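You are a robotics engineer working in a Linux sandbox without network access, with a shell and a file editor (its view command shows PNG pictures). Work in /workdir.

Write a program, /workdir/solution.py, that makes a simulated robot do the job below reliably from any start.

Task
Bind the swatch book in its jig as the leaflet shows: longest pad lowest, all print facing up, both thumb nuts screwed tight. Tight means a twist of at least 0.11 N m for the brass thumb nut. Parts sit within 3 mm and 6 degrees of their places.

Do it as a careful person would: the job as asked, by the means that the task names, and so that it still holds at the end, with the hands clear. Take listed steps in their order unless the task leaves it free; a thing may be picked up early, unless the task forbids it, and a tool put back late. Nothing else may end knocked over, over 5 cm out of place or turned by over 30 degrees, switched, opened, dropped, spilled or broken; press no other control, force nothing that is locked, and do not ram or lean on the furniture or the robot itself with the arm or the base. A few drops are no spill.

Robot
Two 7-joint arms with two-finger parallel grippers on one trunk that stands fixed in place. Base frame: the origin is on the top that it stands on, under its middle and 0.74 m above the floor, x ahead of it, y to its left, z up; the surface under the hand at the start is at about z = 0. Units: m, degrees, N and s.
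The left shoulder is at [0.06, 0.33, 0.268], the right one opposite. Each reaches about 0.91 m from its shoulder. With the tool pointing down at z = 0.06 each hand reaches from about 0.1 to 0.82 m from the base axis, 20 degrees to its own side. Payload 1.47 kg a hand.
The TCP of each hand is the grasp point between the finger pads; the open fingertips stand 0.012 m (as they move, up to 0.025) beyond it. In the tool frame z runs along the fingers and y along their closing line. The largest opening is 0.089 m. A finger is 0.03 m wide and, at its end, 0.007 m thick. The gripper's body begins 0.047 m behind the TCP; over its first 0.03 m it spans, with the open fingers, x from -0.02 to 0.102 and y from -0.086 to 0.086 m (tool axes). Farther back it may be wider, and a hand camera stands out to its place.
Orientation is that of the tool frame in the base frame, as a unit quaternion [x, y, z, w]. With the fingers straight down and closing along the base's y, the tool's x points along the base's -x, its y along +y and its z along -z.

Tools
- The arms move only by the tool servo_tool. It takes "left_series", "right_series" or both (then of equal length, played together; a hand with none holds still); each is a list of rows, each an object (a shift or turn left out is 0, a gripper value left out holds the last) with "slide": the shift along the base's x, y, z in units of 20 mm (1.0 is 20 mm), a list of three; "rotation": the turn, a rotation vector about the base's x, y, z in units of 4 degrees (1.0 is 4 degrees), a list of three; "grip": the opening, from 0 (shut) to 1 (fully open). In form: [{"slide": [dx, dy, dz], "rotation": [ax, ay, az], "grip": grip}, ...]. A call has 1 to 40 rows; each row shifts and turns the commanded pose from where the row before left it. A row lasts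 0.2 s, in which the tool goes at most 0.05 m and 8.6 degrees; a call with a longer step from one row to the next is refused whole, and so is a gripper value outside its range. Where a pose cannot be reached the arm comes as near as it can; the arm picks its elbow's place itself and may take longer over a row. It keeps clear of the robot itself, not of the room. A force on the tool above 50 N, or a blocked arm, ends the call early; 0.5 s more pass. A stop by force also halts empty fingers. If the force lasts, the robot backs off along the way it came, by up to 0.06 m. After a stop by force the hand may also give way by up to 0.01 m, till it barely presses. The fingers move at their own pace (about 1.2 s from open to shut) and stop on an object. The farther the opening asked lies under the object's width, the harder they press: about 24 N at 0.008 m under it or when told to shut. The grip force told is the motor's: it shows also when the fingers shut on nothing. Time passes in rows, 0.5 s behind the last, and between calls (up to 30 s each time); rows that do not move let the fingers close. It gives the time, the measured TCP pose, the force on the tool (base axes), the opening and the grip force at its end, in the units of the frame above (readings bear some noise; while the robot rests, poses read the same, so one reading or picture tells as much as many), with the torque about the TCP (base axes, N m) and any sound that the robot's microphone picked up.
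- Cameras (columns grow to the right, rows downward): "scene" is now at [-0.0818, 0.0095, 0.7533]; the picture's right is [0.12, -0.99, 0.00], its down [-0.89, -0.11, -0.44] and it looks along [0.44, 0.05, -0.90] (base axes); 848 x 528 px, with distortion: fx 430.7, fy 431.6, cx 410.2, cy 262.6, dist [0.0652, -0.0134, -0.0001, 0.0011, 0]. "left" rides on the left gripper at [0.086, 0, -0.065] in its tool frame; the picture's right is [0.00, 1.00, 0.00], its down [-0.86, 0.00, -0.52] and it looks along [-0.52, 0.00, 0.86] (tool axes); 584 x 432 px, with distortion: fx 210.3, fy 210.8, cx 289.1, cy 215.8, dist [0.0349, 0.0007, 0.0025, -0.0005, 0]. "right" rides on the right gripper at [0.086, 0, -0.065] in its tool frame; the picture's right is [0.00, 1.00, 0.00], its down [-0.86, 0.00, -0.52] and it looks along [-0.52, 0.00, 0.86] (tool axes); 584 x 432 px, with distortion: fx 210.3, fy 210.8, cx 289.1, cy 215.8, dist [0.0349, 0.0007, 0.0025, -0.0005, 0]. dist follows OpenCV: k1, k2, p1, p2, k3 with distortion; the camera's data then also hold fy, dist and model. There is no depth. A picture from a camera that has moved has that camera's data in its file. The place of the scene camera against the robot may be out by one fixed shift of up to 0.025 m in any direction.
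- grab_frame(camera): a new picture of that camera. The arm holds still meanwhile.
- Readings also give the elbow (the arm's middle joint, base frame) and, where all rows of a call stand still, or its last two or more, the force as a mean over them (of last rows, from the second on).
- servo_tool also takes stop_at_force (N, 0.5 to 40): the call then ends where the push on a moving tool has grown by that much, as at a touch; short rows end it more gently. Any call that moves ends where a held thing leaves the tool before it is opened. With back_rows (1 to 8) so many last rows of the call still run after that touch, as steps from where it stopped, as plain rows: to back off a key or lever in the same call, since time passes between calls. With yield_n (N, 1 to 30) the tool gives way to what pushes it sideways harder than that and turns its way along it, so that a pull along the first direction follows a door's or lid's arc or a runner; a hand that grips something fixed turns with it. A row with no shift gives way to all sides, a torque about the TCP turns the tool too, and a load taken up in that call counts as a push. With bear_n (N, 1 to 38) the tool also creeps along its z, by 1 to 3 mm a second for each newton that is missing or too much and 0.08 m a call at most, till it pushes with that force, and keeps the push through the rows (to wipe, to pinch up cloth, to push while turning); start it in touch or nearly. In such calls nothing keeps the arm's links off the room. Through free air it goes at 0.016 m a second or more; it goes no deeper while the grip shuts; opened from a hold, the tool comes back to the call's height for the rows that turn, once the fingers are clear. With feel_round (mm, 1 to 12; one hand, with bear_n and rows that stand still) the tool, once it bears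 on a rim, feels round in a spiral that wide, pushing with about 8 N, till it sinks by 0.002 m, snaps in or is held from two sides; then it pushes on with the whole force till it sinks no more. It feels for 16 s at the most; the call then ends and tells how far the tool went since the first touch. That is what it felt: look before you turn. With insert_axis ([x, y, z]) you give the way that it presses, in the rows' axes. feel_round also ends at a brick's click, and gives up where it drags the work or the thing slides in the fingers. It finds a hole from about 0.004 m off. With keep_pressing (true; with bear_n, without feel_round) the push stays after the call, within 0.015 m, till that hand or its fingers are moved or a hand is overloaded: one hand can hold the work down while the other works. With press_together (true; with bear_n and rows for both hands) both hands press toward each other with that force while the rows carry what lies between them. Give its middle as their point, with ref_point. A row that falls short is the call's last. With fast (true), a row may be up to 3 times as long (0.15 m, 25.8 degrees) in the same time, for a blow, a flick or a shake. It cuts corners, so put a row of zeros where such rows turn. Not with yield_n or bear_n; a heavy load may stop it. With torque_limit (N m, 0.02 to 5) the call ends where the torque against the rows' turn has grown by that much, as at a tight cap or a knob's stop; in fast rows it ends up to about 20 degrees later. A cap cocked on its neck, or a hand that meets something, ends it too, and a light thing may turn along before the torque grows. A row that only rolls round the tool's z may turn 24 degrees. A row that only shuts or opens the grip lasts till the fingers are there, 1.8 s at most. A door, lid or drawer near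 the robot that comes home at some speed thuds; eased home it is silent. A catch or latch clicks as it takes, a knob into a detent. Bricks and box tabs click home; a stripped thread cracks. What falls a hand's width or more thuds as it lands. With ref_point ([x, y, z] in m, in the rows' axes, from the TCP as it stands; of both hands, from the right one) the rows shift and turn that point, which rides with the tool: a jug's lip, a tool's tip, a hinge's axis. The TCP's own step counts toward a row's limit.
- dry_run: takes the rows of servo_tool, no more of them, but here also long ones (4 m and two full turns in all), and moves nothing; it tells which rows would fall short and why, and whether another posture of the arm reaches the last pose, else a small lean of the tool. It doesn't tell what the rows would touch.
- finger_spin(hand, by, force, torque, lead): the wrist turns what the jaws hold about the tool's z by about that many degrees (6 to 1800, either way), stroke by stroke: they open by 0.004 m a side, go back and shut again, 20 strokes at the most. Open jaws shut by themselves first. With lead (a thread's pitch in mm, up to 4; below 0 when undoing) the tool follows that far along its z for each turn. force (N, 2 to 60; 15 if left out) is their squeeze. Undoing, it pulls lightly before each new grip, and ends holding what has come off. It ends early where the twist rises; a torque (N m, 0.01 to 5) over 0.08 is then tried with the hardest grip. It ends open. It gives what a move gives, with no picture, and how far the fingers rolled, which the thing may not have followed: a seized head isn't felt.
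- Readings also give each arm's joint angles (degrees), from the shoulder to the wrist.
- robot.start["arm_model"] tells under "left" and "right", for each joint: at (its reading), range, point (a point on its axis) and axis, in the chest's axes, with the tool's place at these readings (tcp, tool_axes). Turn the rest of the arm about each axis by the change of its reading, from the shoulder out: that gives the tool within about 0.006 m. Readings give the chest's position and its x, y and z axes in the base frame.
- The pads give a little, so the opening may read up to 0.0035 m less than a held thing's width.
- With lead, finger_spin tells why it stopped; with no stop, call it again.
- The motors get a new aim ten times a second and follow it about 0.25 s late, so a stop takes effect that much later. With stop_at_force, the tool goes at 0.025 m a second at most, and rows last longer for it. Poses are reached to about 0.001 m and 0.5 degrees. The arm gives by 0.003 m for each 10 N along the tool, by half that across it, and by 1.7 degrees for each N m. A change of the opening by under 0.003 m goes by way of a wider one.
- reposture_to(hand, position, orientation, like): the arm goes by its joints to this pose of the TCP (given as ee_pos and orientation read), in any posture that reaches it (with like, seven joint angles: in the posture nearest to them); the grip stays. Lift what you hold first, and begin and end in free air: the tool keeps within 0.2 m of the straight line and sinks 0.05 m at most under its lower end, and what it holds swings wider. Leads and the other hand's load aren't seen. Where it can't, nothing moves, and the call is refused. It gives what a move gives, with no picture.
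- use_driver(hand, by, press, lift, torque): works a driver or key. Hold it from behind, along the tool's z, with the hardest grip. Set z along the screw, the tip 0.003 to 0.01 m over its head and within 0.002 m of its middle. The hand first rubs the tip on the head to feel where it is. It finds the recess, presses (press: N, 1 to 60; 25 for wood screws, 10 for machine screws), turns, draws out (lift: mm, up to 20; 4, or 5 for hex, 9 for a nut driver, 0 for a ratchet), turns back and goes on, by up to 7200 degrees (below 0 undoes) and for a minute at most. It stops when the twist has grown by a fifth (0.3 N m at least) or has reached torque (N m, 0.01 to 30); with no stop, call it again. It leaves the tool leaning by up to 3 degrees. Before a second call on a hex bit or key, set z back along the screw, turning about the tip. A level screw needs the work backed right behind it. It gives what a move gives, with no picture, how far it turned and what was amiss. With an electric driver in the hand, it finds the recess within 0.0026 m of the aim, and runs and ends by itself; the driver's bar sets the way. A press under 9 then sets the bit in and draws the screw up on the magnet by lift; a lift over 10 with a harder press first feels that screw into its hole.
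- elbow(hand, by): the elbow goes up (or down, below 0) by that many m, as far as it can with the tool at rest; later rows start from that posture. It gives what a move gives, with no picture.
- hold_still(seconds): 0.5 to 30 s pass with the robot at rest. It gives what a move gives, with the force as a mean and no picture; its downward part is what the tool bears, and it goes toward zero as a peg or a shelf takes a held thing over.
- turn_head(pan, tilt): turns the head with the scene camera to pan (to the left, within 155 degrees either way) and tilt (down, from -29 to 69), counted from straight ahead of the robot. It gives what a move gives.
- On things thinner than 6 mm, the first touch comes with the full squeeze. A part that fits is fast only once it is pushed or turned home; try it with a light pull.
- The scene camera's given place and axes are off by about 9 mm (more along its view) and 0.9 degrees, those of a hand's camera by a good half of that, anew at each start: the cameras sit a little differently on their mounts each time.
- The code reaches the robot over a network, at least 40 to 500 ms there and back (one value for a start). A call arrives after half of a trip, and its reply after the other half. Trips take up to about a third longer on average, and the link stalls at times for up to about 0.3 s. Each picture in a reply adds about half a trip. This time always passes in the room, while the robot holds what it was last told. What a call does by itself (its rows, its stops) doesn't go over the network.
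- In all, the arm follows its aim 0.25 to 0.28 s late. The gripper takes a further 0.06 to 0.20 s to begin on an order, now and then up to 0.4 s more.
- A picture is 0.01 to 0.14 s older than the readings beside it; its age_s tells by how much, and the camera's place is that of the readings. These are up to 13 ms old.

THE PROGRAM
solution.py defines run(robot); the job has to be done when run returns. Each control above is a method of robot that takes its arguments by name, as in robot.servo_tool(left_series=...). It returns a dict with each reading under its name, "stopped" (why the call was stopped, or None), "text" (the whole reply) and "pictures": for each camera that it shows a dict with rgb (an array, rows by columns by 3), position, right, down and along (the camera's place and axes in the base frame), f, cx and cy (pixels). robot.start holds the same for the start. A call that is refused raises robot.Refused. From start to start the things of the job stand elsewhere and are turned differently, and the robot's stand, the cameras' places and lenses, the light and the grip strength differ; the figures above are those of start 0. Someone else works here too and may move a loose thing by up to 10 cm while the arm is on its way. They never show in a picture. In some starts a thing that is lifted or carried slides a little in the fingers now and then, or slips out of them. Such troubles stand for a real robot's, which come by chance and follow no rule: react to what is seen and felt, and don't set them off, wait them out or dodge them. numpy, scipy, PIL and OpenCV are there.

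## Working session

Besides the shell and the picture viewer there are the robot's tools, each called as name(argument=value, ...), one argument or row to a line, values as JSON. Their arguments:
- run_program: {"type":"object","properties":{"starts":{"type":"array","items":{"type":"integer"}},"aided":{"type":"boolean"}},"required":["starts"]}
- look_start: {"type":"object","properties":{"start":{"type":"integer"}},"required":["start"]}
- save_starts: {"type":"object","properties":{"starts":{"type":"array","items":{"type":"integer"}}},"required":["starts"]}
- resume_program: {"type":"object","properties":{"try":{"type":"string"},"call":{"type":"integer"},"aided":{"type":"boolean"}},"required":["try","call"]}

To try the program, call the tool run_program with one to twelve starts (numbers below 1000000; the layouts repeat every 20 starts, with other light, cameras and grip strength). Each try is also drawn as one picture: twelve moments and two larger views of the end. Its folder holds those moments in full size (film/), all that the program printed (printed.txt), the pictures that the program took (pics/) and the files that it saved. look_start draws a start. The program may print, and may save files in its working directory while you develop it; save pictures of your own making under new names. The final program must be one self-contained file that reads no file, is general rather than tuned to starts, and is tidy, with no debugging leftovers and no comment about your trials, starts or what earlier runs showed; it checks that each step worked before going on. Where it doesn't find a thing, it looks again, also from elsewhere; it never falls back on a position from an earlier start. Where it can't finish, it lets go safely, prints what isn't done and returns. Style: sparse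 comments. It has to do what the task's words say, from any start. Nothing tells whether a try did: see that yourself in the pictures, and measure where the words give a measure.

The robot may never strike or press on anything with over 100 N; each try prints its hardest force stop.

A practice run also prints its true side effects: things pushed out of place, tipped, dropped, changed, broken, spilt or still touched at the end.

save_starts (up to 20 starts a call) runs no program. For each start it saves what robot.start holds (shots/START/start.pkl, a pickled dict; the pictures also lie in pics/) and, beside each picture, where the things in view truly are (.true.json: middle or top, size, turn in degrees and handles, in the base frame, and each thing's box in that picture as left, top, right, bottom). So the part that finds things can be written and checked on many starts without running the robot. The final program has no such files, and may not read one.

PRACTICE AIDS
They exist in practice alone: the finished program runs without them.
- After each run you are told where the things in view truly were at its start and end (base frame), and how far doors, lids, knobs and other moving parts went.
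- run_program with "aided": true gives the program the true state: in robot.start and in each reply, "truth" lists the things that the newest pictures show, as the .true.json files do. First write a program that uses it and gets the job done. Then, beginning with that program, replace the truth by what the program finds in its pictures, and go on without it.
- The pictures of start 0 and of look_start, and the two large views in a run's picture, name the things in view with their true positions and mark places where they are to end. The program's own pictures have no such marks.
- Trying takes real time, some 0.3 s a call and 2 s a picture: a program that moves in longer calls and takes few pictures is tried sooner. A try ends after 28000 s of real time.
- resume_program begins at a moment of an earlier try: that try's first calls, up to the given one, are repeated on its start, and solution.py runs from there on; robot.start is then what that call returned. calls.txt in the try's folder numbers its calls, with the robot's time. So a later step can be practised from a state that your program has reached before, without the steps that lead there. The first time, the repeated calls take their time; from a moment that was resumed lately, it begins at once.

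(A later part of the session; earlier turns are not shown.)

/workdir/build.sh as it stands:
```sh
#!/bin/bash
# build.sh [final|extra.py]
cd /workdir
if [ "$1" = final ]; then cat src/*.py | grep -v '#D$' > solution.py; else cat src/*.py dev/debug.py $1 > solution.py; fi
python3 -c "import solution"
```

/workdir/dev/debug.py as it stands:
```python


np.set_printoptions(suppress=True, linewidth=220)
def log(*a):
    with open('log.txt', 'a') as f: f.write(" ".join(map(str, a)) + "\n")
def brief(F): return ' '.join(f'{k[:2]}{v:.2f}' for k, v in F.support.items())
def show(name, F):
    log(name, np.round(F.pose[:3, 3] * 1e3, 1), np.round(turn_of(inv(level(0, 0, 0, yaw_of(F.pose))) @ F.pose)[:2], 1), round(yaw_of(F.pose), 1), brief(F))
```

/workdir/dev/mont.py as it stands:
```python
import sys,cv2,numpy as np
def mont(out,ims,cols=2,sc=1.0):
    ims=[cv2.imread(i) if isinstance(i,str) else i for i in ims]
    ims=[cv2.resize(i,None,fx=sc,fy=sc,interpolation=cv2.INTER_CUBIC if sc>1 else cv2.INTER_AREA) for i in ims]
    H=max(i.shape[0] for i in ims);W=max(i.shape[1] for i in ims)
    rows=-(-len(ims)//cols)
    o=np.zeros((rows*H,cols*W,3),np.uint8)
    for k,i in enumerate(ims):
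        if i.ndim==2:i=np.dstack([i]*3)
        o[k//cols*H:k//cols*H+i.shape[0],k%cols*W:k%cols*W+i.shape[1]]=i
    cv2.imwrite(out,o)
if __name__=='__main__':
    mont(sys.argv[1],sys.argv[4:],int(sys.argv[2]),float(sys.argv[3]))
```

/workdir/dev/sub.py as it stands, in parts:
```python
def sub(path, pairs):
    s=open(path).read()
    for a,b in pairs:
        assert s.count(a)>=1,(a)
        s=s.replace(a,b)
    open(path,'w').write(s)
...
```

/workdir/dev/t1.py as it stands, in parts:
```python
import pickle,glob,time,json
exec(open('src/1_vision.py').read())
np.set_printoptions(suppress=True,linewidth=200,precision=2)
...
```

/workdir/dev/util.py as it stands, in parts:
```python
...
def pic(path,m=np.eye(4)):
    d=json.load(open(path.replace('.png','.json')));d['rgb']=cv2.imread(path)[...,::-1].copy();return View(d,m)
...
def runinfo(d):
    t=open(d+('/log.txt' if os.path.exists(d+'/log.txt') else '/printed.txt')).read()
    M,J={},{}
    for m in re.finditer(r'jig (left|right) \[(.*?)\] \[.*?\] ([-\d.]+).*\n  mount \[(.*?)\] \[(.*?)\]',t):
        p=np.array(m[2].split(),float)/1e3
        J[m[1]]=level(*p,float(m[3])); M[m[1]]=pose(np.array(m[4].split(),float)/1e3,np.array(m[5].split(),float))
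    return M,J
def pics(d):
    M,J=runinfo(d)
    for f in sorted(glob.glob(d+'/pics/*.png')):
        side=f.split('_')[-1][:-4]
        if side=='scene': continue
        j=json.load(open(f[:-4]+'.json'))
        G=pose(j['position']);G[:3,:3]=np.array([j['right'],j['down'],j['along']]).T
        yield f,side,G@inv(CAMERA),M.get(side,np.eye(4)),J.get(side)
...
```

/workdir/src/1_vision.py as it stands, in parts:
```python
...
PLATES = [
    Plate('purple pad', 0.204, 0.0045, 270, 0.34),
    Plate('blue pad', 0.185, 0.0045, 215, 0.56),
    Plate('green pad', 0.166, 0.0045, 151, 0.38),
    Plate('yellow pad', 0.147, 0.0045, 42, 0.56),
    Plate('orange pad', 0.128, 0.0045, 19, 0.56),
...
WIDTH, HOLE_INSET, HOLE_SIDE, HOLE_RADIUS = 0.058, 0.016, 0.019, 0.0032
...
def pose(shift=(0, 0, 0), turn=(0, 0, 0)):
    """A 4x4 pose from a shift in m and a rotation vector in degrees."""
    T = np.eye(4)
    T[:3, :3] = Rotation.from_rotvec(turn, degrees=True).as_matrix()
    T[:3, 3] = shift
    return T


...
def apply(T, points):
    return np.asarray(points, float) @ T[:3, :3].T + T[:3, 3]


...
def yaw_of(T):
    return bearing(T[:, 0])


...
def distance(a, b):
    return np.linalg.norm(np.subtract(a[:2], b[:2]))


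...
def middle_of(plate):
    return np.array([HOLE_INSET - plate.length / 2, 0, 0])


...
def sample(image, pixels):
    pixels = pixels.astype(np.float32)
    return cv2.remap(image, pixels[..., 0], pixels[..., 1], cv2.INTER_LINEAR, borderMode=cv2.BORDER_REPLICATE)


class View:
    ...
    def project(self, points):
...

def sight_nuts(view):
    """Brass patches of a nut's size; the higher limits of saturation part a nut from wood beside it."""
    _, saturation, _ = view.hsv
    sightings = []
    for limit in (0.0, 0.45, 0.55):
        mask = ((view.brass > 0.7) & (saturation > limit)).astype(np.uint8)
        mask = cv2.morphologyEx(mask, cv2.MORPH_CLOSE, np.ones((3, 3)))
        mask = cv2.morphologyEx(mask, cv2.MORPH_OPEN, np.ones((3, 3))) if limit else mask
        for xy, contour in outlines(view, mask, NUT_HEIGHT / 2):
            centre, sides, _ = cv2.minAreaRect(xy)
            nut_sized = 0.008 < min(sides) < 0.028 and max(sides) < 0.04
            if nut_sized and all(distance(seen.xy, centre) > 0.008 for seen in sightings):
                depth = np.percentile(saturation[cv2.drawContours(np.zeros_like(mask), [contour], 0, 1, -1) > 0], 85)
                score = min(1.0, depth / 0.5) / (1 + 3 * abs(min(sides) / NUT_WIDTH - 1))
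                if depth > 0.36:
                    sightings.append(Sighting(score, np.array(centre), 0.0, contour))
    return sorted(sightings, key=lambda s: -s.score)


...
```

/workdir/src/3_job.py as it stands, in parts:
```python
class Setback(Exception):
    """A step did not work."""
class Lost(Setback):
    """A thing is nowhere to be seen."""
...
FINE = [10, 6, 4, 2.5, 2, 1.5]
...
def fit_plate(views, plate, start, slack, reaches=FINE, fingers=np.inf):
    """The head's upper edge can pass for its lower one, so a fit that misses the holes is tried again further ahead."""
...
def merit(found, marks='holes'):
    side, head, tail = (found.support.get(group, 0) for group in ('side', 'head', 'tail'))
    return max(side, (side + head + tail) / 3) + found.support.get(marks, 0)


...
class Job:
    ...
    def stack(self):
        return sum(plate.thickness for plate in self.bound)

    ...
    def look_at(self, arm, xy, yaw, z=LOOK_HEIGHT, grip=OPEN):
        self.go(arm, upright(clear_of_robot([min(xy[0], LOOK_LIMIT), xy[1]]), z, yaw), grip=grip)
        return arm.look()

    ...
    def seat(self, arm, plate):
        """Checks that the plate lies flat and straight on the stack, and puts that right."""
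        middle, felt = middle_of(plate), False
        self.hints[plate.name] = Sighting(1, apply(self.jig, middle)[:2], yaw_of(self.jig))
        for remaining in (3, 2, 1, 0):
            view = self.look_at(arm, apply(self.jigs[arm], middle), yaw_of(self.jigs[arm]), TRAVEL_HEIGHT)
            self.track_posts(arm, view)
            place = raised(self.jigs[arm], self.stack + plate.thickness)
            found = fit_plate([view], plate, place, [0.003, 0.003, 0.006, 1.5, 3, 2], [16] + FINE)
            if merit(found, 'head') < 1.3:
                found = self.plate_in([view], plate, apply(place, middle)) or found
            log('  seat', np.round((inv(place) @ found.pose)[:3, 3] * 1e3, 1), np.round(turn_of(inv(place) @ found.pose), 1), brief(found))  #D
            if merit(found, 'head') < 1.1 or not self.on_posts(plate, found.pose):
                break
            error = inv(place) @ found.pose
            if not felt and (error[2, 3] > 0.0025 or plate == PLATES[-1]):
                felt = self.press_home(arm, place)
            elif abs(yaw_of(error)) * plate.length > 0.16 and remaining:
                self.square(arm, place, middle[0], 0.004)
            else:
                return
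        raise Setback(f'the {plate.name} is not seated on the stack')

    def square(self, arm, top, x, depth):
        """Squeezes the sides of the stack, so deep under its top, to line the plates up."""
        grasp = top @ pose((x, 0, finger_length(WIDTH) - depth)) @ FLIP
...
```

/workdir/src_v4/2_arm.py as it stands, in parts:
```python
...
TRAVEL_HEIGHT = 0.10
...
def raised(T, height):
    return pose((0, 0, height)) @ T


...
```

```bash
cd /workdir; cat dev/chaos.py; cat dev/rec.sh; grep -h "^DROP" runs/*/log.txt runs/*/printed.txt 2>/dev/null | grep -v "\[(\[" | head -5; grep -h "^DROP" runs/*/log.txt runs/*/printed.txt 2>/dev/null | wc -l; grep -h "slipped" runs/*/printed.txt | grep -c "Setback"
```

```text
def truth_of(robot, side, word):
    t = robot.grab_frame(camera=side).get('truth') or []
    t = t['things'] if isinstance(t, dict) and 'things' in t else t
    return [(x['centre'], x['yaw'], x['tilt'], x['foot_top_z']) for x in t if word in x['name']]


class Chaos(Job):
    DROPS = 2
    def thread(self, arm, plate, held):
        n = self.drops.get(plate.name, 0)
        if n >= self.DROPS:
            return Job.thread(self, arm, plate, held)
        self.drops[plate.name] = n + 1
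        rng = self.rng
        target = raised(self.jigs[arm], POST_LENGTH + 0.03 + plate.thickness) @ inv(held)
        kind = rng.random()
        if kind < 0.7:
            away = arm.aim[:2, 3] - target[:2, 3]
            if np.linalg.norm(away) < 0.12: away = heading(rng.uniform(0, 360))
            off = away / np.linalg.norm(away) * rng.uniform(0, 0.11)
            target = pose((*off, 0)) @ target @ pose(turn=(0, 0, rng.normal(0, 10)))
        elif kind < 0.8:
            target = raised(target, -rng.uniform(0.005, 0.025))
        else:
            target = upright(clear_of_robot(arm.aim[:2, 3] + rng.normal(0, 0.04, 2)), 0.1, yaw_of(arm.aim) + rng.normal(0, 10))
        arm.move(*arm.route(target))
        self.check_hold(arm, plate.name, WIDTH)
        v = rng.normal(0, 0.3, 2) * (rng.random() < 0.5)
        arm.note(self.robot.servo_tool(**{arm.side + '_series': [{'grip': OPEN, 'slide': [*v, 0.01]}, {'slide': [*v, 0.01]}, {}]}))
        self.carried = None
        self.hints[plate.name] = Sighting(1, arm.pose[:2, 3], yaw_of(arm.pose))
        arm.rise(0.13)
        t = truth_of(self.robot, arm.side, plate.name.split()[0])
        log('DROP', plate.name, n, 'calls', [(np.round((inv(self.jig) @ [*c, 1])[:3] * 1e3), y, ti, f) for c, y, ti, f in t])
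        raise Setback('')

    def attempt(self, step, *a, tries=9):
        return Job.attempt(self, step, *a, tries=tries + 3)

    def fasten(self, side):
        raise Lost('end of test')


def run(robot):
    global print
    print = lambda *a: a[0].startswith('Setback') or __import__('builtins').print(*a)
    job = Chaos(robot)
    job.drops = {}
    job.rng = np.random.default_rng(int(abs(robot.start['pictures']['scene']['position'][0]) * 1e7))
    job.run()
#!/bin/bash
grep -E "DROP|slide|push|SETBACK .|grip|hover2|seat|pressed" $1/log.txt | grep -v stopped | sed -E 's/ +/ /g; s/array//g; s/ calls//; s/\[ /[/g; s/^ seat.*/ seat/; s/^ pressed.*/ press/; s/^ grip \[[^]]*\] ([0-9.]+).*/ grip \1/; s/^ hover2 \[[-0-9. ]+ ([-0-9.]+) ?\] (\[.*\]).*/ h2 z\1 \2/; s/^ (slide|push) [a-z]+ [a-z]+ \[[-0-9. ]+ ([-0-9.]+) ?\]/ \1 z\2/; s/SETBACK the [a-z]+ (pad|cover)/!!/; s/ (pad|cover) / /' | cut -c1-75 | awk '/DROP/{printf "\n"} {printf "%s |", $0}' | cut -c1-${2:-420}; echo
DROP purple pad 0 calls [(array([-363.,  -39.,    3.]), -71.0, 0, [0.012, 0.017])]
DROP purple pad 2 calls [(array([-186.,  -12.,    2.]), -97.0, 0, [0.011, 0.016])]
DROP blue pad 0 calls [(array([-63., -12.,  26.]), -99.0, 12, [0.016, 0.059])]
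DROP blue pad 1 calls [(array([-78.,   3.,  24.]), -90.0, 11, [0.016, 0.055])]
DROP blue pad 2 calls [(array([28.,  1., 28.]), -89.0, 23, [0.0, 0.077])]
139
73
```

View /workdir/runs/042_start37/film.png

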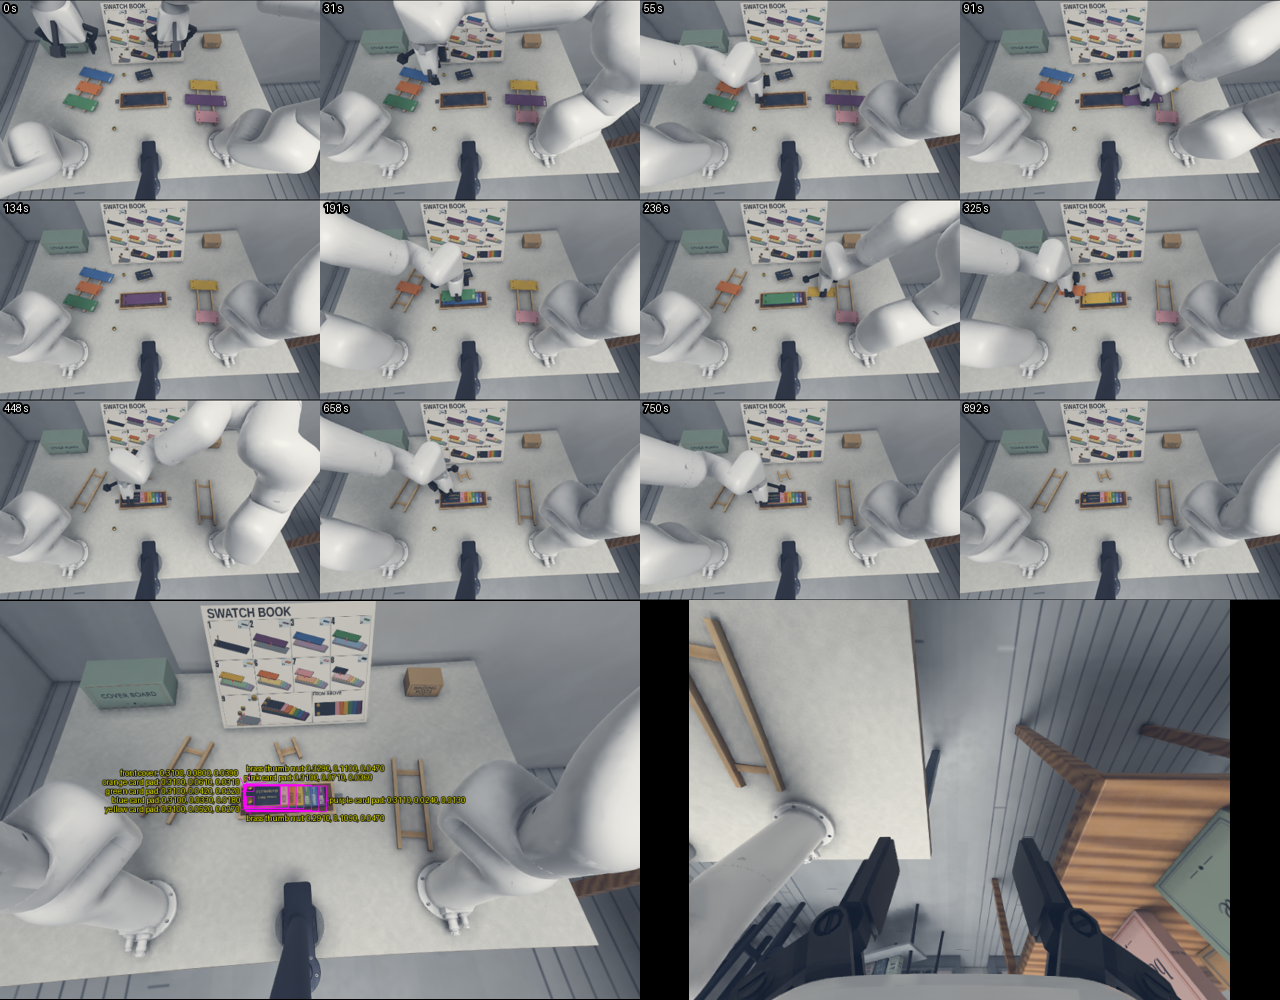

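```bash
cd /workdir; grep -h "^DROP" runs/*/log.txt runs/*/printed.txt 2>/dev/null | grep "calls" | sed -E 's/.*\]\), [-0-9.]+, ([-0-9.]+),.*/\1/' | sort -n | uniq -c | tail -12; cat > dev/t16.py <<'E'
exec(open('dev/util.py').read())
# rectified faces of the plates as seen in the seat pictures
import sys
rows=[]
for d in sys.argv[1:]:
    M,J=runinfo(d); row=[]
    allp=list(pics(d)); stack=0
    for plate in PLATES:
        best=None
        for f,side,G,m,j in allp:
            if j is None: continue
            if abs(G[2,3]-0.10)<0.003 and distance(G[:,3],apply(j,middle_of(plate)))<0.003:
                v=pic(f,m); place=raised(j,stack+plate.thickness)
                F=fit_plate([v],plate,place,[0.003,0.003,0.006,1.5,3,2],[16]+FINE)
                if merit(F,'head')>1.3: best=(v,F.pose)
        stack+=plate.thickness
        if best is None: row.append(np.zeros((174,150,3),np.uint8)); continue
        v,T=best; tail=HOLE_INSET-plate.length
        X,Y=np.meshgrid(np.linspace(tail,tail+0.05,150),np.linspace(WIDTH/2,-WIDTH/2,174))
        px=v.project(apply(T,np.stack([X,Y,0*X],-1).reshape(-1,3))).reshape(174,150,2)
        row.append(sample(v.rgb,px)[...,::-1])
    rows.append(np.hstack(row))
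cv2.imwrite('v/a.png',np.vstack(rows))
E
python3 dev/t16.py runs/042_start36 runs/042_start38 runs/042_start41 runs/042_start43
```

```text
      4 17
      1 18
      1 20
      1 22
      2 23
      2 25
      1 26
      1 28
      1 29
      1 35
      1 37
      1 43
```

View /workdir/v/a.png

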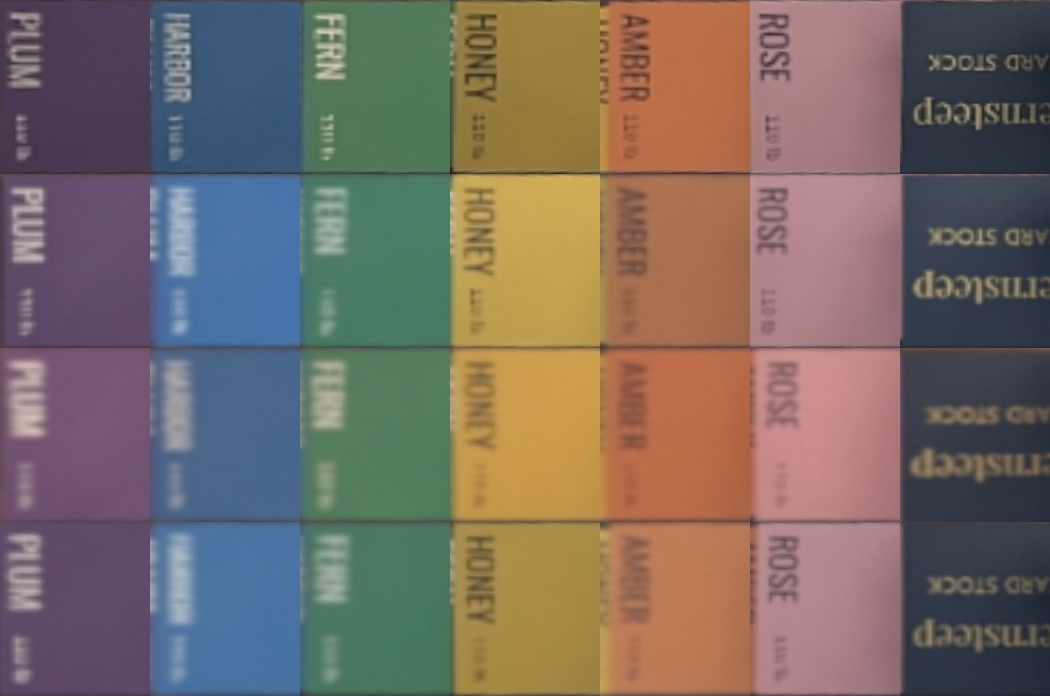

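```bash
cd /workdir; cat > dev/t17.py <<'E'
exec(open('dev/util.py').read())
from multiprocessing import Pool
def lettering(view, T, plate, shift=0):
    tail = HOLE_INSET - plate.length + shift
    x, y = np.meshgrid(tail + np.arange(0.004, 0.024, 0.0005), np.arange(-0.024, 0.024, 0.0005))
    patch = sample(view.colour, view.project(apply(T, np.stack([x, y, 0 * x], -1)))).mean(2)
    return np.percentile(abs(patch / cv2.GaussianBlur(patch, (0, 0), 6) - 1), 95)
def one(d):
    M,J=runinfo(d); out=[]
    allp=list(pics(d)); stack=0
    for plate in PLATES:
        for f,side,G,m,j in allp:
            if j is None: continue
            if abs(G[2,3]-0.10)<0.003 and distance(G[:,3],apply(j,middle_of(plate)))<0.003:
                v=pic(f,m); place=raised(j,stack+plate.thickness)
                F=fit_plate([v],plate,place,[0.003,0.003,0.006,1.5,3,2],[16]+FINE)
                if merit(F,'head')>1.3 and F.pose[2,3]-place[2,3]<0.003:
                    out.append((plate.name,lettering(v,F.pose,plate),lettering(v,F.pose,plate,0.025),f))
        stack+=plate.thickness
    return out
ds=[d for d in sorted(glob.glob('runs/0[34]*')) if os.path.exists(d+'/log.txt') and os.path.isdir(d+'/pics')]
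with Pool(4) as p: res=sum(p.map(one,ds),[])
for plate in PLATES:
    r=[x for x in res if x[0]==plate.name]
    a=np.array([x[1] for x in r]); b=np.array([x[2] for x in r])
    print(plate.name,len(r),'print',np.round(np.percentile(a,[0,5,50])*100,1),'blank',np.round(np.percentile(b,[50,95,100])*100,1),r[a.argmin()][3])
E
time python3 dev/t17.py
```

```text
purple pad 29 print [13.5 14.1 20. ] blank [0.7 0.9 0.9] runs/042_start41/pics/078_right.png
blue pad 42 print [ 2.2  2.7 13. ] blank [0.5 3.3 3.6] runs/042_start41/pics/096_left.png
green pad 34 print [ 2.9  3.  15.9] blank [0.6 3.  3.1] runs/037_start25/pics/155_left.png
yellow pad 33 print [ 2.2  3.  12.7] blank [0.7 3.2 4.7] runs/042_start41/pics/184_right.png
orange pad 37 print [2.4 2.8 9.2] blank [1.2 3.  3.8] runs/041_start27/pics/185_left.png
pink pad 26 print [ 6.1  7.2 11.2] blank [1.7 2.3 2.5] runs/042_start39/pics/220_right.png
front cover 65 print [14.7 17.3 26.4] blank [26.8 35.1 37.8] runs/031_start13/pics/972_right.png
real	0m31.105s
user	0m56.982s
sys	0m0.727s
```

```bash
cd /workdir; python3 - <<'E'
import cv2,numpy as np
fs=['runs/042_start41/pics/096_left.png','runs/037_start25/pics/155_left.png','runs/042_start41/pics/184_right.png','runs/041_start27/pics/185_left.png']
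ims=[cv2.imread(f)[:, 140:440] for f in fs]
cv2.imwrite('v/a.png',np.hstack(ims))
E
```

```text
(no output)
```

View /workdir/v/a.png

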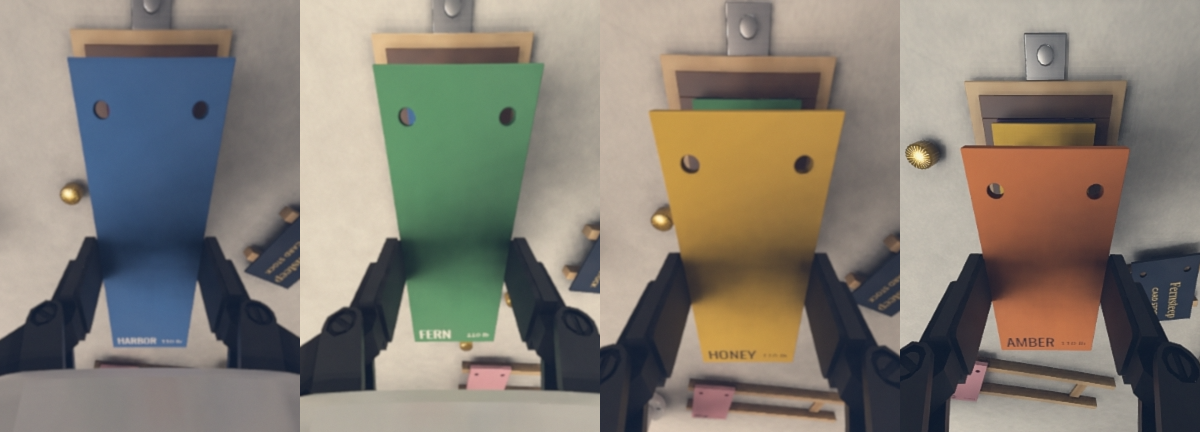

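```bash
cd /workdir; sed -i "s/and F.pose\[2,3\]-place\[2,3\]<0.003:/and np.abs((inv(place)@F.pose)[:3,3]).max()<0.0035:/; s#runs/0\[34\]\*#runs/0[234]*#" dev/t17.py; python3 dev/t17.py
```

```text
purple pad 45 print [13.5 14.7 18.9] blank [0.7 0.9 0.9] runs/042_start41/pics/078_right.png
blue pad 55 print [ 2.7  2.9 14. ] blank [0.5 2.9 3.6] runs/041_start26/pics/132_left.png
green pad 47 print [ 2.8  3.2 15.7] blank [0.6 2.5 3.1] runs/037_start23/pics/223_left.png
yellow pad 47 print [ 2.6  3.4 12.8] blank [0.7 2.8 4.7] runs/041_start26/pics/187_right.png
orange pad 46 print [1.8 3.5 9.8] blank [1.1 3.3 4. ] runs/028_start14/pics/177_left.png
pink pad 37 print [ 6.1  7.8 11.5] blank [1.7 2.4 2.5] runs/042_start39/pics/220_right.png
front cover 83 print [15.7 20.4 26.5] blank [27.5 34.5 37.8] runs/028_start13/pics/244_right.png
```

```bash
cd /workdir; cat >> dev/t17.py <<'E'
low=[x for x in res if x[1]<0.06]
print(len(low))
ims=[cv2.resize(cv2.imread(x[3])[:,140:440],None,fx=0.4,fy=0.4,interpolation=cv2.INTER_AREA) for x in low][:30]
while len(ims)%10: ims.append(0*ims[0])
cv2.imwrite('v/a.png',np.vstack([np.hstack(ims[i:i+10]) for i in range(0,len(ims),10)]))
for plate in PLATES:
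    r=[x for x in res if x[0]==plate.name and x[1]>=0.06]
    print(plate.name,len(r),np.round(100*np.sort([x[1] for x in r])[:4],1),np.round(100*np.sort([x[2] for x in r])[-4:],1))
E
python3 dev/t17.py | tail -8
```

```text
24
purple pad 45 [13.5 13.7 14.5 15.3] [0.8 0.9 0.9 0.9]
blue pad 46 [11.3 11.4 11.4 11.7] [0.7 0.8 0.8 0.9]
green pad 43 [11.5 11.5 12.4 12.4] [0.7 0.8 0.8 0.9]
yellow pad 43 [ 7.8  8.7 10.2 10.3] [0.8 0.8 0.9 0.9]
orange pad 39 [7.1 7.4 7.7 7.8] [1.3 1.4 1.5 2.2]
pink pad 37 [6.1 6.9 8.  8.1] [2.4 2.4 2.5 2.5]
front cover 83 [15.7 19.1 20.  20.1] [35.2 36.4 36.6 37.8]
```

View /workdir/v/a.png

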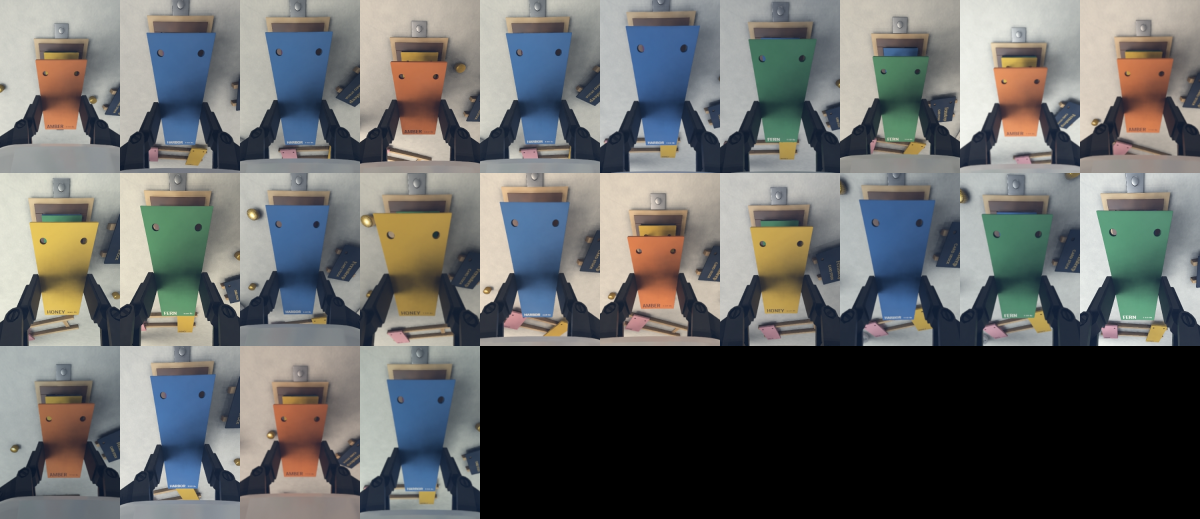

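```bash
cd /workdir; grep -n "merit(F" dev/t17.py; cat > dev/t18.py <<'E'
exec(open('dev/util.py').read())
for d,n,k in (('runs/041_start26',132,1),('runs/037_start23',223,2),('runs/041_start26',187,3)):
    M,J=runinfo(d)
    for f,side,G,m,j in pics(d):
        if int(os.path.basename(f)[:3])==n:
            plate=PLATES[k]; v=pic(f,m); place=raised(j,sum(p.thickness for p in PLATES[:k+1]))
            F=fit_plate([v],plate,place,[0.003,0.003,0.006,1.5,3,2],[16]+FINE)
            print(f,np.round(G[:3,3],3),np.round((inv(place)@F.pose)[:3,3]*1e3,1),brief(F),merit(F,'head'))
E
python3 dev/t18.py
```

```text
17:                if merit(F,'head')>1.3 and np.abs((inv(place)@F.pose)[:3,3]).max()<0.0035:
runs/041_start26/pics/132_left.png [ 0.31 -0.12  0.1 ] [0.9 2.4 1.9] he1.00 ho0.00 si0.02 1.3388888888888888
runs/037_start23/pics/223_left.png [0.31 0.09 0.1 ] [1.5 0.9 3.3] he1.00 ho0.00 si0.03 1.3444444444444446
runs/041_start26/pics/187_right.png [ 0.31 -0.1   0.1 ] [-0.9 -3.   2.9] he1.00 ho0.00 si0.10 1.3666666666666667
```

```bash
cd /workdir; python3 - <<'E'
import sys; sys.path.insert(0,'dev')
from sub import sub
sub('src/3_job.py', [
('''    side, head, tail = (found.support.get(group, 0) for group in ('side', 'head', 'tail'))
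    return max(side, (side + head + tail) / 3) + found.support.get(marks, 0)
''','''    outline = [found.support.get(group, 0) for group in ('side', 'head', 'tail') if group != marks]
    return max(outline[0], np.mean(outline)) + found.support.get(marks, 0)
'''),
('''            else:
                return
        raise Setback(f'the {plate.name} is not seated on the stack')
''','''            else:
                return self.check_print(arm, plate, found.pose, view)
        raise Setback(f'the {plate.name} is not seated on the stack')

    def check_print(self, arm, plate, T, view):
        if not shows_print(view, T, plate):
            behind = apply(T, [HOLE_INSET - plate.length - 0.03, 0, 0])
            if not shows_print(self.look_at(arm, behind, yaw_of(T), TRAVEL_HEIGHT), T, plate):
                raise Lost(f'no print is to be seen on the {plate.name}')
'''),
])
sub('src/1_vision.py', [
('''def sight_nuts(view):''','''def shows_print(view, T, plate):
    """Whether there is lettering on the top face, near its far end."""
    x, y = np.meshgrid(HOLE_INSET - plate.length + np.arange(0.004, 0.024, 0.0005), np.arange(-0.024, 0.024, 0.0005))
    patch = sample(view.colour, view.project(apply(T, np.stack([x, y, 0 * x], -1)))).mean(2)
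    log('  print', round(float(np.percentile(abs(patch / cv2.GaussianBlur(patch, (0, 0), 6) - 1), 95)), 3))  #D
    return np.percentile(abs(patch / cv2.GaussianBlur(patch, (0, 0), 6) - 1), 95) > 0.03


def sight_nuts(view):''')])
E
python3 dev/t18.py; python3 dev/t17.py 2>&1| head -8; cat dev/t12.py | head -30
```

```text
runs/041_start26/pics/132_left.png [ 0.31 -0.12  0.1 ] [0.9 2.4 1.9] he1.00 ho0.00 si0.02 1.0166666666666666
runs/037_start23/pics/223_left.png [0.31 0.09 0.1 ] [1.5 0.9 3.3] he1.00 ho0.00 si0.03 1.0333333333333334
runs/041_start26/pics/187_right.png [ 0.31 -0.1   0.1 ] [-0.9 -3.   2.9] he1.00 ho0.00 si0.10 1.1
purple pad 45 print [13.5 14.7 18.9] blank [0.7 0.9 0.9] runs/042_start41/pics/078_right.png
blue pad 46 print [11.3 11.5 14.6] blank [0.5 0.7 0.9] runs/038_start10/pics/250_left.png
green pad 43 print [11.5 12.4 16.4] blank [0.6 0.8 0.9] runs/036_start4/pics/247_left.png
yellow pad 43 print [ 7.8 10.2 13.1] blank [0.7 0.8 0.9] runs/042_start39/pics/162_right.png
orange pad 39 print [ 7.1  7.7 10.3] blank [1.  1.4 2.2] runs/042_start43/pics/264_left.png
pink pad 37 print [ 6.1  7.8 11.5] blank [1.7 2.4 2.5] runs/042_start39/pics/220_right.png
front cover 83 print [15.7 20.4 26.5] blank [27.5 34.5 37.8] runs/028_start13/pics/244_right.png
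0
exec(open('dev/util.py').read())
d='runs/041_start32'; M,J=runinfo(d)
job=Job.__new__(Job); job.jigs={'a':J['left']}; job.bound=PLATES[:6]; job.fastened=set()
ps=[(f,s,T,m) for f,s,T,m,_ in pics(d) if 318<=int(os.path.basename(f)[:3])<=345]
for a,b in zip(ps,ps[1:]):
    if a[1]==b[1] and 0.05<distance(a[2][:,3],b[2][:,3])<0.07:
        print(a[0],b[0]); t=time.time()
        vs=[pic(a[0],a[3]),pic(b[0],b[3])]
        F=job.plate_in(vs,PLATES[-1],np.array([0.368,0.045])); show('=>',F); print(round(time.time()-t,1))
```

```bash
cd /workdir; cat dev/chaos.py > dev/chaos2.py; cat >> dev/chaos2.py <<'E'


_real_print, _count = shows_print, [0]
def shows_print(view, T, plate):
    _count[0] += 1
    return _real_print(view, T, plate) and _count[0] % 2 == 0
E
./build.sh dev/chaos2.py
```

```text
(no output)
```

run_program(
  starts=[12,14,21,36],
  aided=true,
)

```text
start 12: the program ran to its end; ended at 772 s after 520 calls; force stops 0; side effects: none; picture: runs/043_start12/film.png
truly, at the start (base frame, m): purple card pad middle [0.326, -0.351, 0.014], turned -103.0 degrees; blue card pad middle [0.435, 0.281, 0.014], turned -109.0 degrees; green card pad middle [0.264, 0.339, 0.014], turned -109.0 degrees; yellow card pad middle [0.414, -0.371, 0.014], turned -103.0 degrees; orange card pad middle [0.349, 0.31, 0.014], turned -109.0 degrees; pink card pad middle [0.238, -0.331, 0.014], turned -103.0 degrees; front cover middle [0.465, -0.044, 0.014], turned -96.0 degrees; brass thumb nut middle [0.168, -0.007, 0.007], turned 71.0 degrees; brass thumb nut middle [0.393, -0.041, 0.007], turned -22.0 degrees; leaflet middle [0.63, -0.09, 0.133], turned -93.0 degrees; cover rest middle [0.465, -0.044, 0.006], turned -96.0 degrees; card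 rest middle [0.349, 0.31, 0.006], turned -109.0 degrees; back cover middle [0.31, -0.03, 0.028], turned -90.0 degrees; card rest middle [0.326, -0.351, 0.006], turned -103.0 degrees; cover board carton middle [0.7, 0.41, 0.045], turned -88.0 degrees
truly, at the end (base frame, m): purple card pad middle [0.31, -0.027, 0.013], turned -90.0 degrees; blue card pad middle [0.31, -0.018, 0.018], turned -90.0 degrees; green card pad middle [0.31, -0.008, 0.022], turned -90.0 degrees; yellow card pad middle [0.31, 0.002, 0.027], turned -90.0 degrees; orange card pad middle [0.31, 0.011, 0.031], turned -90.0 degrees; pink card pad middle [0.31, 0.021, 0.036], turned -90.0 degrees; front cover middle [0.31, 0.03, 0.039], turned -90.0 degrees; brass thumb nut middle [0.168, -0.007, 0.007], turned 71.0 degrees; brass thumb nut middle [0.393, -0.041, 0.007], turned -22.0 degrees; card rest middle [0.326, -0.351, 0.006], turned -103.0 degrees
Stopped: end of test. Not done: tightening 2 of the 2 thumb nuts.

start 14: the program ran to its end; ended at 792 s after 577 calls; force stops 0; side effects: none; picture: runs/043_start14/film.png
truly, at the start (base frame, m): purple card pad middle [0.233, -0.542, 0.014], turned -118.0 degrees; blue card pad middle [0.36, 0.033, 0.014], turned -112.0 degrees; green card pad middle [0.193, 0.1, 0.014], turned -112.0 degrees; yellow card pad middle [0.312, -0.585, 0.014], turned -118.0 degrees; orange card pad middle [0.276, 0.066, 0.014], turned -112.0 degrees; pink card pad middle [0.153, -0.5, 0.014], turned -118.0 degrees; front cover middle [0.471, -0.26, 0.014], turned -91.0 degrees; brass thumb nut middle [0.457, -0.173, 0.007], turned -98.0 degrees; brass thumb nut middle [0.389, -0.155, 0.007], turned 131.0 degrees;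 card rest middle [0.276, 0.066, 0.006], turned -112.0 degrees; leaflet middle [0.636, -0.261, 0.133], turned -91.0 degrees; cover rest middle [0.471, -0.26, 0.006], turned -91.0 degrees; back cover middle [0.31, -0.23, 0.028], turned -90.0 degrees; cover board carton middle [0.7, 0.21, 0.045], turned -88.0 degrees; card rest middle [0.233, -0.542, 0.006], turned -118.0 degrees
truly, at the end (base frame, m): purple card pad middle [0.311, -0.228, 0.013], turned -90.0 degrees; blue card pad middle [0.311, -0.218, 0.018], turned -90.0 degrees; green card pad middle [0.311, -0.208, 0.022], turned -90.0 degrees; yellow card pad middle [0.311, -0.199, 0.027], turned -90.0 degrees; orange card pad middle [0.31, -0.189, 0.031], turned -90.0 degrees; pink card pad middle [0.311, -0.18, 0.036], turned -90.0 degrees; front cover middle [0.31, -0.17, 0.039], turned -91.0 degrees; brass thumb nut middle [0.457, -0.173, 0.007], turned -98.0 degrees; brass thumb nut middle [0.415, -0.103, 0.007], turned 132.0 degrees; card rest middle [0.234, -0.542, 0.006], turned -118.0 degrees
Stopped: no print is to be seen on the front cover. Not done: placing the front cover, tightening 2 of the 2 thumb nuts.

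start 21: the program ran to its end; ended at 798 s after 555 calls; force stops 0; side effects: none; picture: runs/043_start21/film.png
truly, at the start (base frame, m): purple card pad middle [0.295, -0.314, 0.014], turned -100.0 degrees; blue card pad middle [0.37, 0.271, 0.014], turned -99.0 degrees; green card pad middle [0.192, 0.298, 0.014], turned -99.0 degrees; yellow card pad middle [0.384, -0.329, 0.014], turned -100.0 degrees; orange card pad middle [0.281, 0.285, 0.014], turned -99.0 degrees; pink card pad middle [0.206, -0.299, 0.014], turned -100.0 degrees; front cover middle [0.404, -0.02, 0.014], turned -116.0 degrees; brass thumb nut middle [0.192, 0.039, 0.007], turned 143.0 degrees; brass thumb nut middle [0.36, 0.439, 0.007], turned 137.0 degrees; leaflet middle [0.6, -0.038, 0.133], turned -88.0 degrees; cover rest middle [0.404, -0.02, 0.006], turned -116.0 degrees; cover board carton middle [0.65, 0.46, 0.045], turned -88.0 degrees; back cover middle [0.26, 0.02, 0.028], turned -90.0 degrees; card rest middle [0.281, 0.285, 0.006], turned -99.0 degrees; card rest middle [0.295, -0.314, 0.006], turned -100.0 degrees
truly, at the end (base frame, m): purple card pad middle [0.26, 0.023, 0.013], turned -90.0 degrees; blue card pad middle [0.26, 0.033, 0.018], turned -90.0 degrees; green card pad middle [0.26, 0.042, 0.022], turned -90.0 degrees; yellow card pad middle [0.26, 0.052, 0.027], turned -90.0 degrees; orange card pad middle [0.26, 0.061, 0.031], turned -90.0 degrees; pink card pad middle [0.26, 0.071, 0.036], turned -90.0 degrees; front cover middle [0.26, 0.08, 0.039], turned -90.0 degrees; brass thumb nut middle [0.192, 0.039, 0.007], turned 143.0 degrees; brass thumb nut middle [0.36, 0.439, 0.007], turned 137.0 degrees
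Stopped: end of test. Not done: tightening 2 of the 2 thumb nuts.

start 36: the program ran to its end; ended at 899 s after 639 calls; force stops 0; side effects: none; picture: runs/043_start36/film.png
truly, at the start (base frame, m): purple card pad middle [0.361, -0.387, 0.014], turned -86.0 degrees; blue card pad middle [0.396, 0.219, 0.014], turned -78.0 degrees; green card pad middle [0.22, 0.181, 0.014], turned -78.0 degrees; yellow card pad middle [0.451, -0.381, 0.014], turned -86.0 degrees; orange card pad middle [0.308, 0.2, 0.014], turned -78.0 degrees; pink card pad middle [0.272, -0.394, 0.014], turned -86.0 degrees; front cover middle [0.442, -0.075, 0.014], turned -118.0 degrees; brass thumb nut middle [0.124, -0.008, 0.007], turned -81.0 degrees; brass thumb nut middle [0.409, -0.2, 0.007], turned 115.0 degrees; card rest middle [0.361, -0.387, 0.006], turned -86.0 degrees; card rest middle [0.308, 0.2, 0.006], turned -78.0 degrees; leaflet middle [0.63, -0.209, 0.133], turned -85.0 degrees; back cover middle [0.31, -0.08, 0.028], turned -90.0 degrees; cover rest middle [0.442, -0.075, 0.006], turned -118.0 degrees
truly, at the end (base frame, m): purple card pad middle [0.311, -0.076, 0.013], turned -90.0 degrees; blue card pad middle [0.311, -0.066, 0.018], turned -90.0 degrees; green card pad middle [0.311, -0.057, 0.022], turned -90.0 degrees; yellow card pad middle [0.311, -0.047, 0.027], turned -90.0 degrees; orange card pad middle [0.311, -0.038, 0.031], turned -90.0 degrees; pink card pad middle [0.311, -0.029, 0.036], turned -90.0 degrees; front cover middle [0.311, -0.019, 0.039], turned -90.0 degrees; brass thumb nut middle [0.124, -0.008, 0.007], turned -81.0 degrees; brass thumb nut middle [0.432, -0.241, 0.007], turned 124.0 degrees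; card rest middle [0.361, -0.387, 0.006], turned -86.0 degrees
Stopped: end of test. Not done: tightening 2 of the 2 thumb nuts.
```

```bash
cd /workdir; grep -h "  print" runs/043_*/log.txt | awk '{printf "%s ", $2}'; echo; sed -n '/DROP front cover 0/,$p' runs/043_start14/log.txt | cut -c1-150 | head -70; ls runs/043_start14/pics/*.png | tail -3; python3 - <<'E'
import cv2,glob,numpy as np
fs=sorted(glob.glob('/workdir/runs/043_start14/pics/*.png'),key=lambda f:int(f.split('/')[-1].split('_')[0]))[-2:]
cv2.imwrite('/workdir/v/a.png',np.hstack([cv2.imread(f) for f in fs]))
E
```

```text
0.187 0.256 0.135 0.205 0.153 0.225 0.118 0.164 0.107 0.15 0.096 0.161 0.247 0.33 0.16 0.258 0.156 0.207 0.156 0.239 0.12 0.154 0.098 0.142 0.096 0.166 0.011 0.014 0.201 0.285 0.16 0.221 0.14 0.222 0.141 0.227 0.091 0.135 0.144 0.22 0.295 0.382 0.231 0.316 0.186 0.243 0.208 0.282 0.176 0.226 0.16 0.208 0.162 0.259 0.342 0.407 
DROP front cover 0 calls [(array([-42., -78.,   0.]), -85.0, 168, [0.0, 0.021])]
SETBACK 
front cover lap 0 1 [ 0.339 -0.186] 87
  hover1 [ 384.6 -155.5   18.6] [ -0.5 -12.4] 94.8 he0.94 ho0.90 si0.73 ta1.00
  hover2 [ 384.6 -155.8   18.2] [ -0.5 -12.5] 94.9 he0.97 ho0.89 si0.69 ta1.00
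  cost 0.29
  slide front cover [ 0.389 -0.154  0.022] [0.025 0.054]
    right 725.8 [ 0.3901 -0.1526  0.0405] [-1.  -0.2  0.1] ['stopped in row 20 (right hand): the force on the tool changed by as much as was asked; th
  dragged 0 [ 0.027  0.056 -0.006] [ 0.1 -1.   2.9]
front cover lap 0 1 [ 0.412 -0.13 ] 95
  hover1 [ 410.3 -103.2   17.9] [ -0.4 -12.3] 96.8 he1.00 ho0.78 si1.00 ta1.00
  hover2 [ 410.4 -103.    18.4] [  0.  -12.3] 96.8 he1.00 ho0.70 si1.00 ta1.00
  low [ 410.5 -103.3   18.2] [ -0.1 -12.4] 96.8 he1.00 ho0.82 si0.92 ta1.00
  grip [0.3 0.7 1.6] 0.0579 [-0.3  0.7  0.7]
DROP front cover 1 calls [(array([-18.,   5.,  36.]), -89.0, 171, [0.038, 0.055])]
SETBACK 
front cover lap 0 1 [ 0.307 -0.162] 89
  hover1 [ 303.5 -132.3   52.1] [-0.1 -9.2] 90.7 he0.50 ho0.90 si0.97 ta1.00
  hover2 [ 303.5 -131.8   53. ] [-0.4 -9.3] 90.7 he0.44 ho0.88 si0.84 ta1.00
  low [ 303.6 -132.1   52.5] [-0.4 -9.2] 90.8 he0.61 ho0.93 si0.92 ta1.00
  grip [-1.   1.3 -0.5] 0.058 [ 0.7 -0.5  0.6]
  held [ -0.3  -0.3 -15.5] [-0.6 -0.1 -0.3] off [-0.8 -2.  70.8] he0.94 ho0.90 si0.97 ta0.83 0.058
  held [  0.1  -0.3 -15.5] [-0.6 -0.1 -0.3] off [ 0.2  0.1 49.8] he0.83 ho0.95 si0.97 ta1.00 0.058
    right 770.3 [ 0.31   -0.171   0.0653] [ 0.6 -0.8  0.2] ['stopped in row 4 (right hand): the force on the tool changed by as much as was asked; the
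  down to 35.7 8.7 [ 0.6 -0.8  0.2]
  down to 30.7 3.7 [-0.3  0.  -0.2]
  lowered [ 0.6 -0.3 36. ] he0.83 ho0.50 si0.81 ta1.00
  release at 3.7 [-0.3  0.  -0.2]
  posts [0.36 0.02] po1.00
  seat [-0.6  0.2  0.2] [ 0.2 -0.6 -1.2] he1.00 ho0.40 si0.72 ta1.00
    right 783.8 [ 0.3107 -0.1625  0.0649] [ 0.4 -0.5  0.5] ['stopped in row 14 (right hand): the force on the tool changed by as much as was asked; th
  pressed to -0.6 [ 0.4 -0.5  0.5]
  posts [-0.11 -0.06] po1.00
  seat [0.1 0.1 0.9] [ 0.  -0.5 -1.2] he1.00 ho0.42 si0.73 ta1.00
  print 0.011
  print 0.014
SETBACK no print is to be seen on the front cover
runs/043_start14/pics/619_right.png
runs/043_start14/pics/625_right.png
runs/043_start14/pics/627_right.png
```

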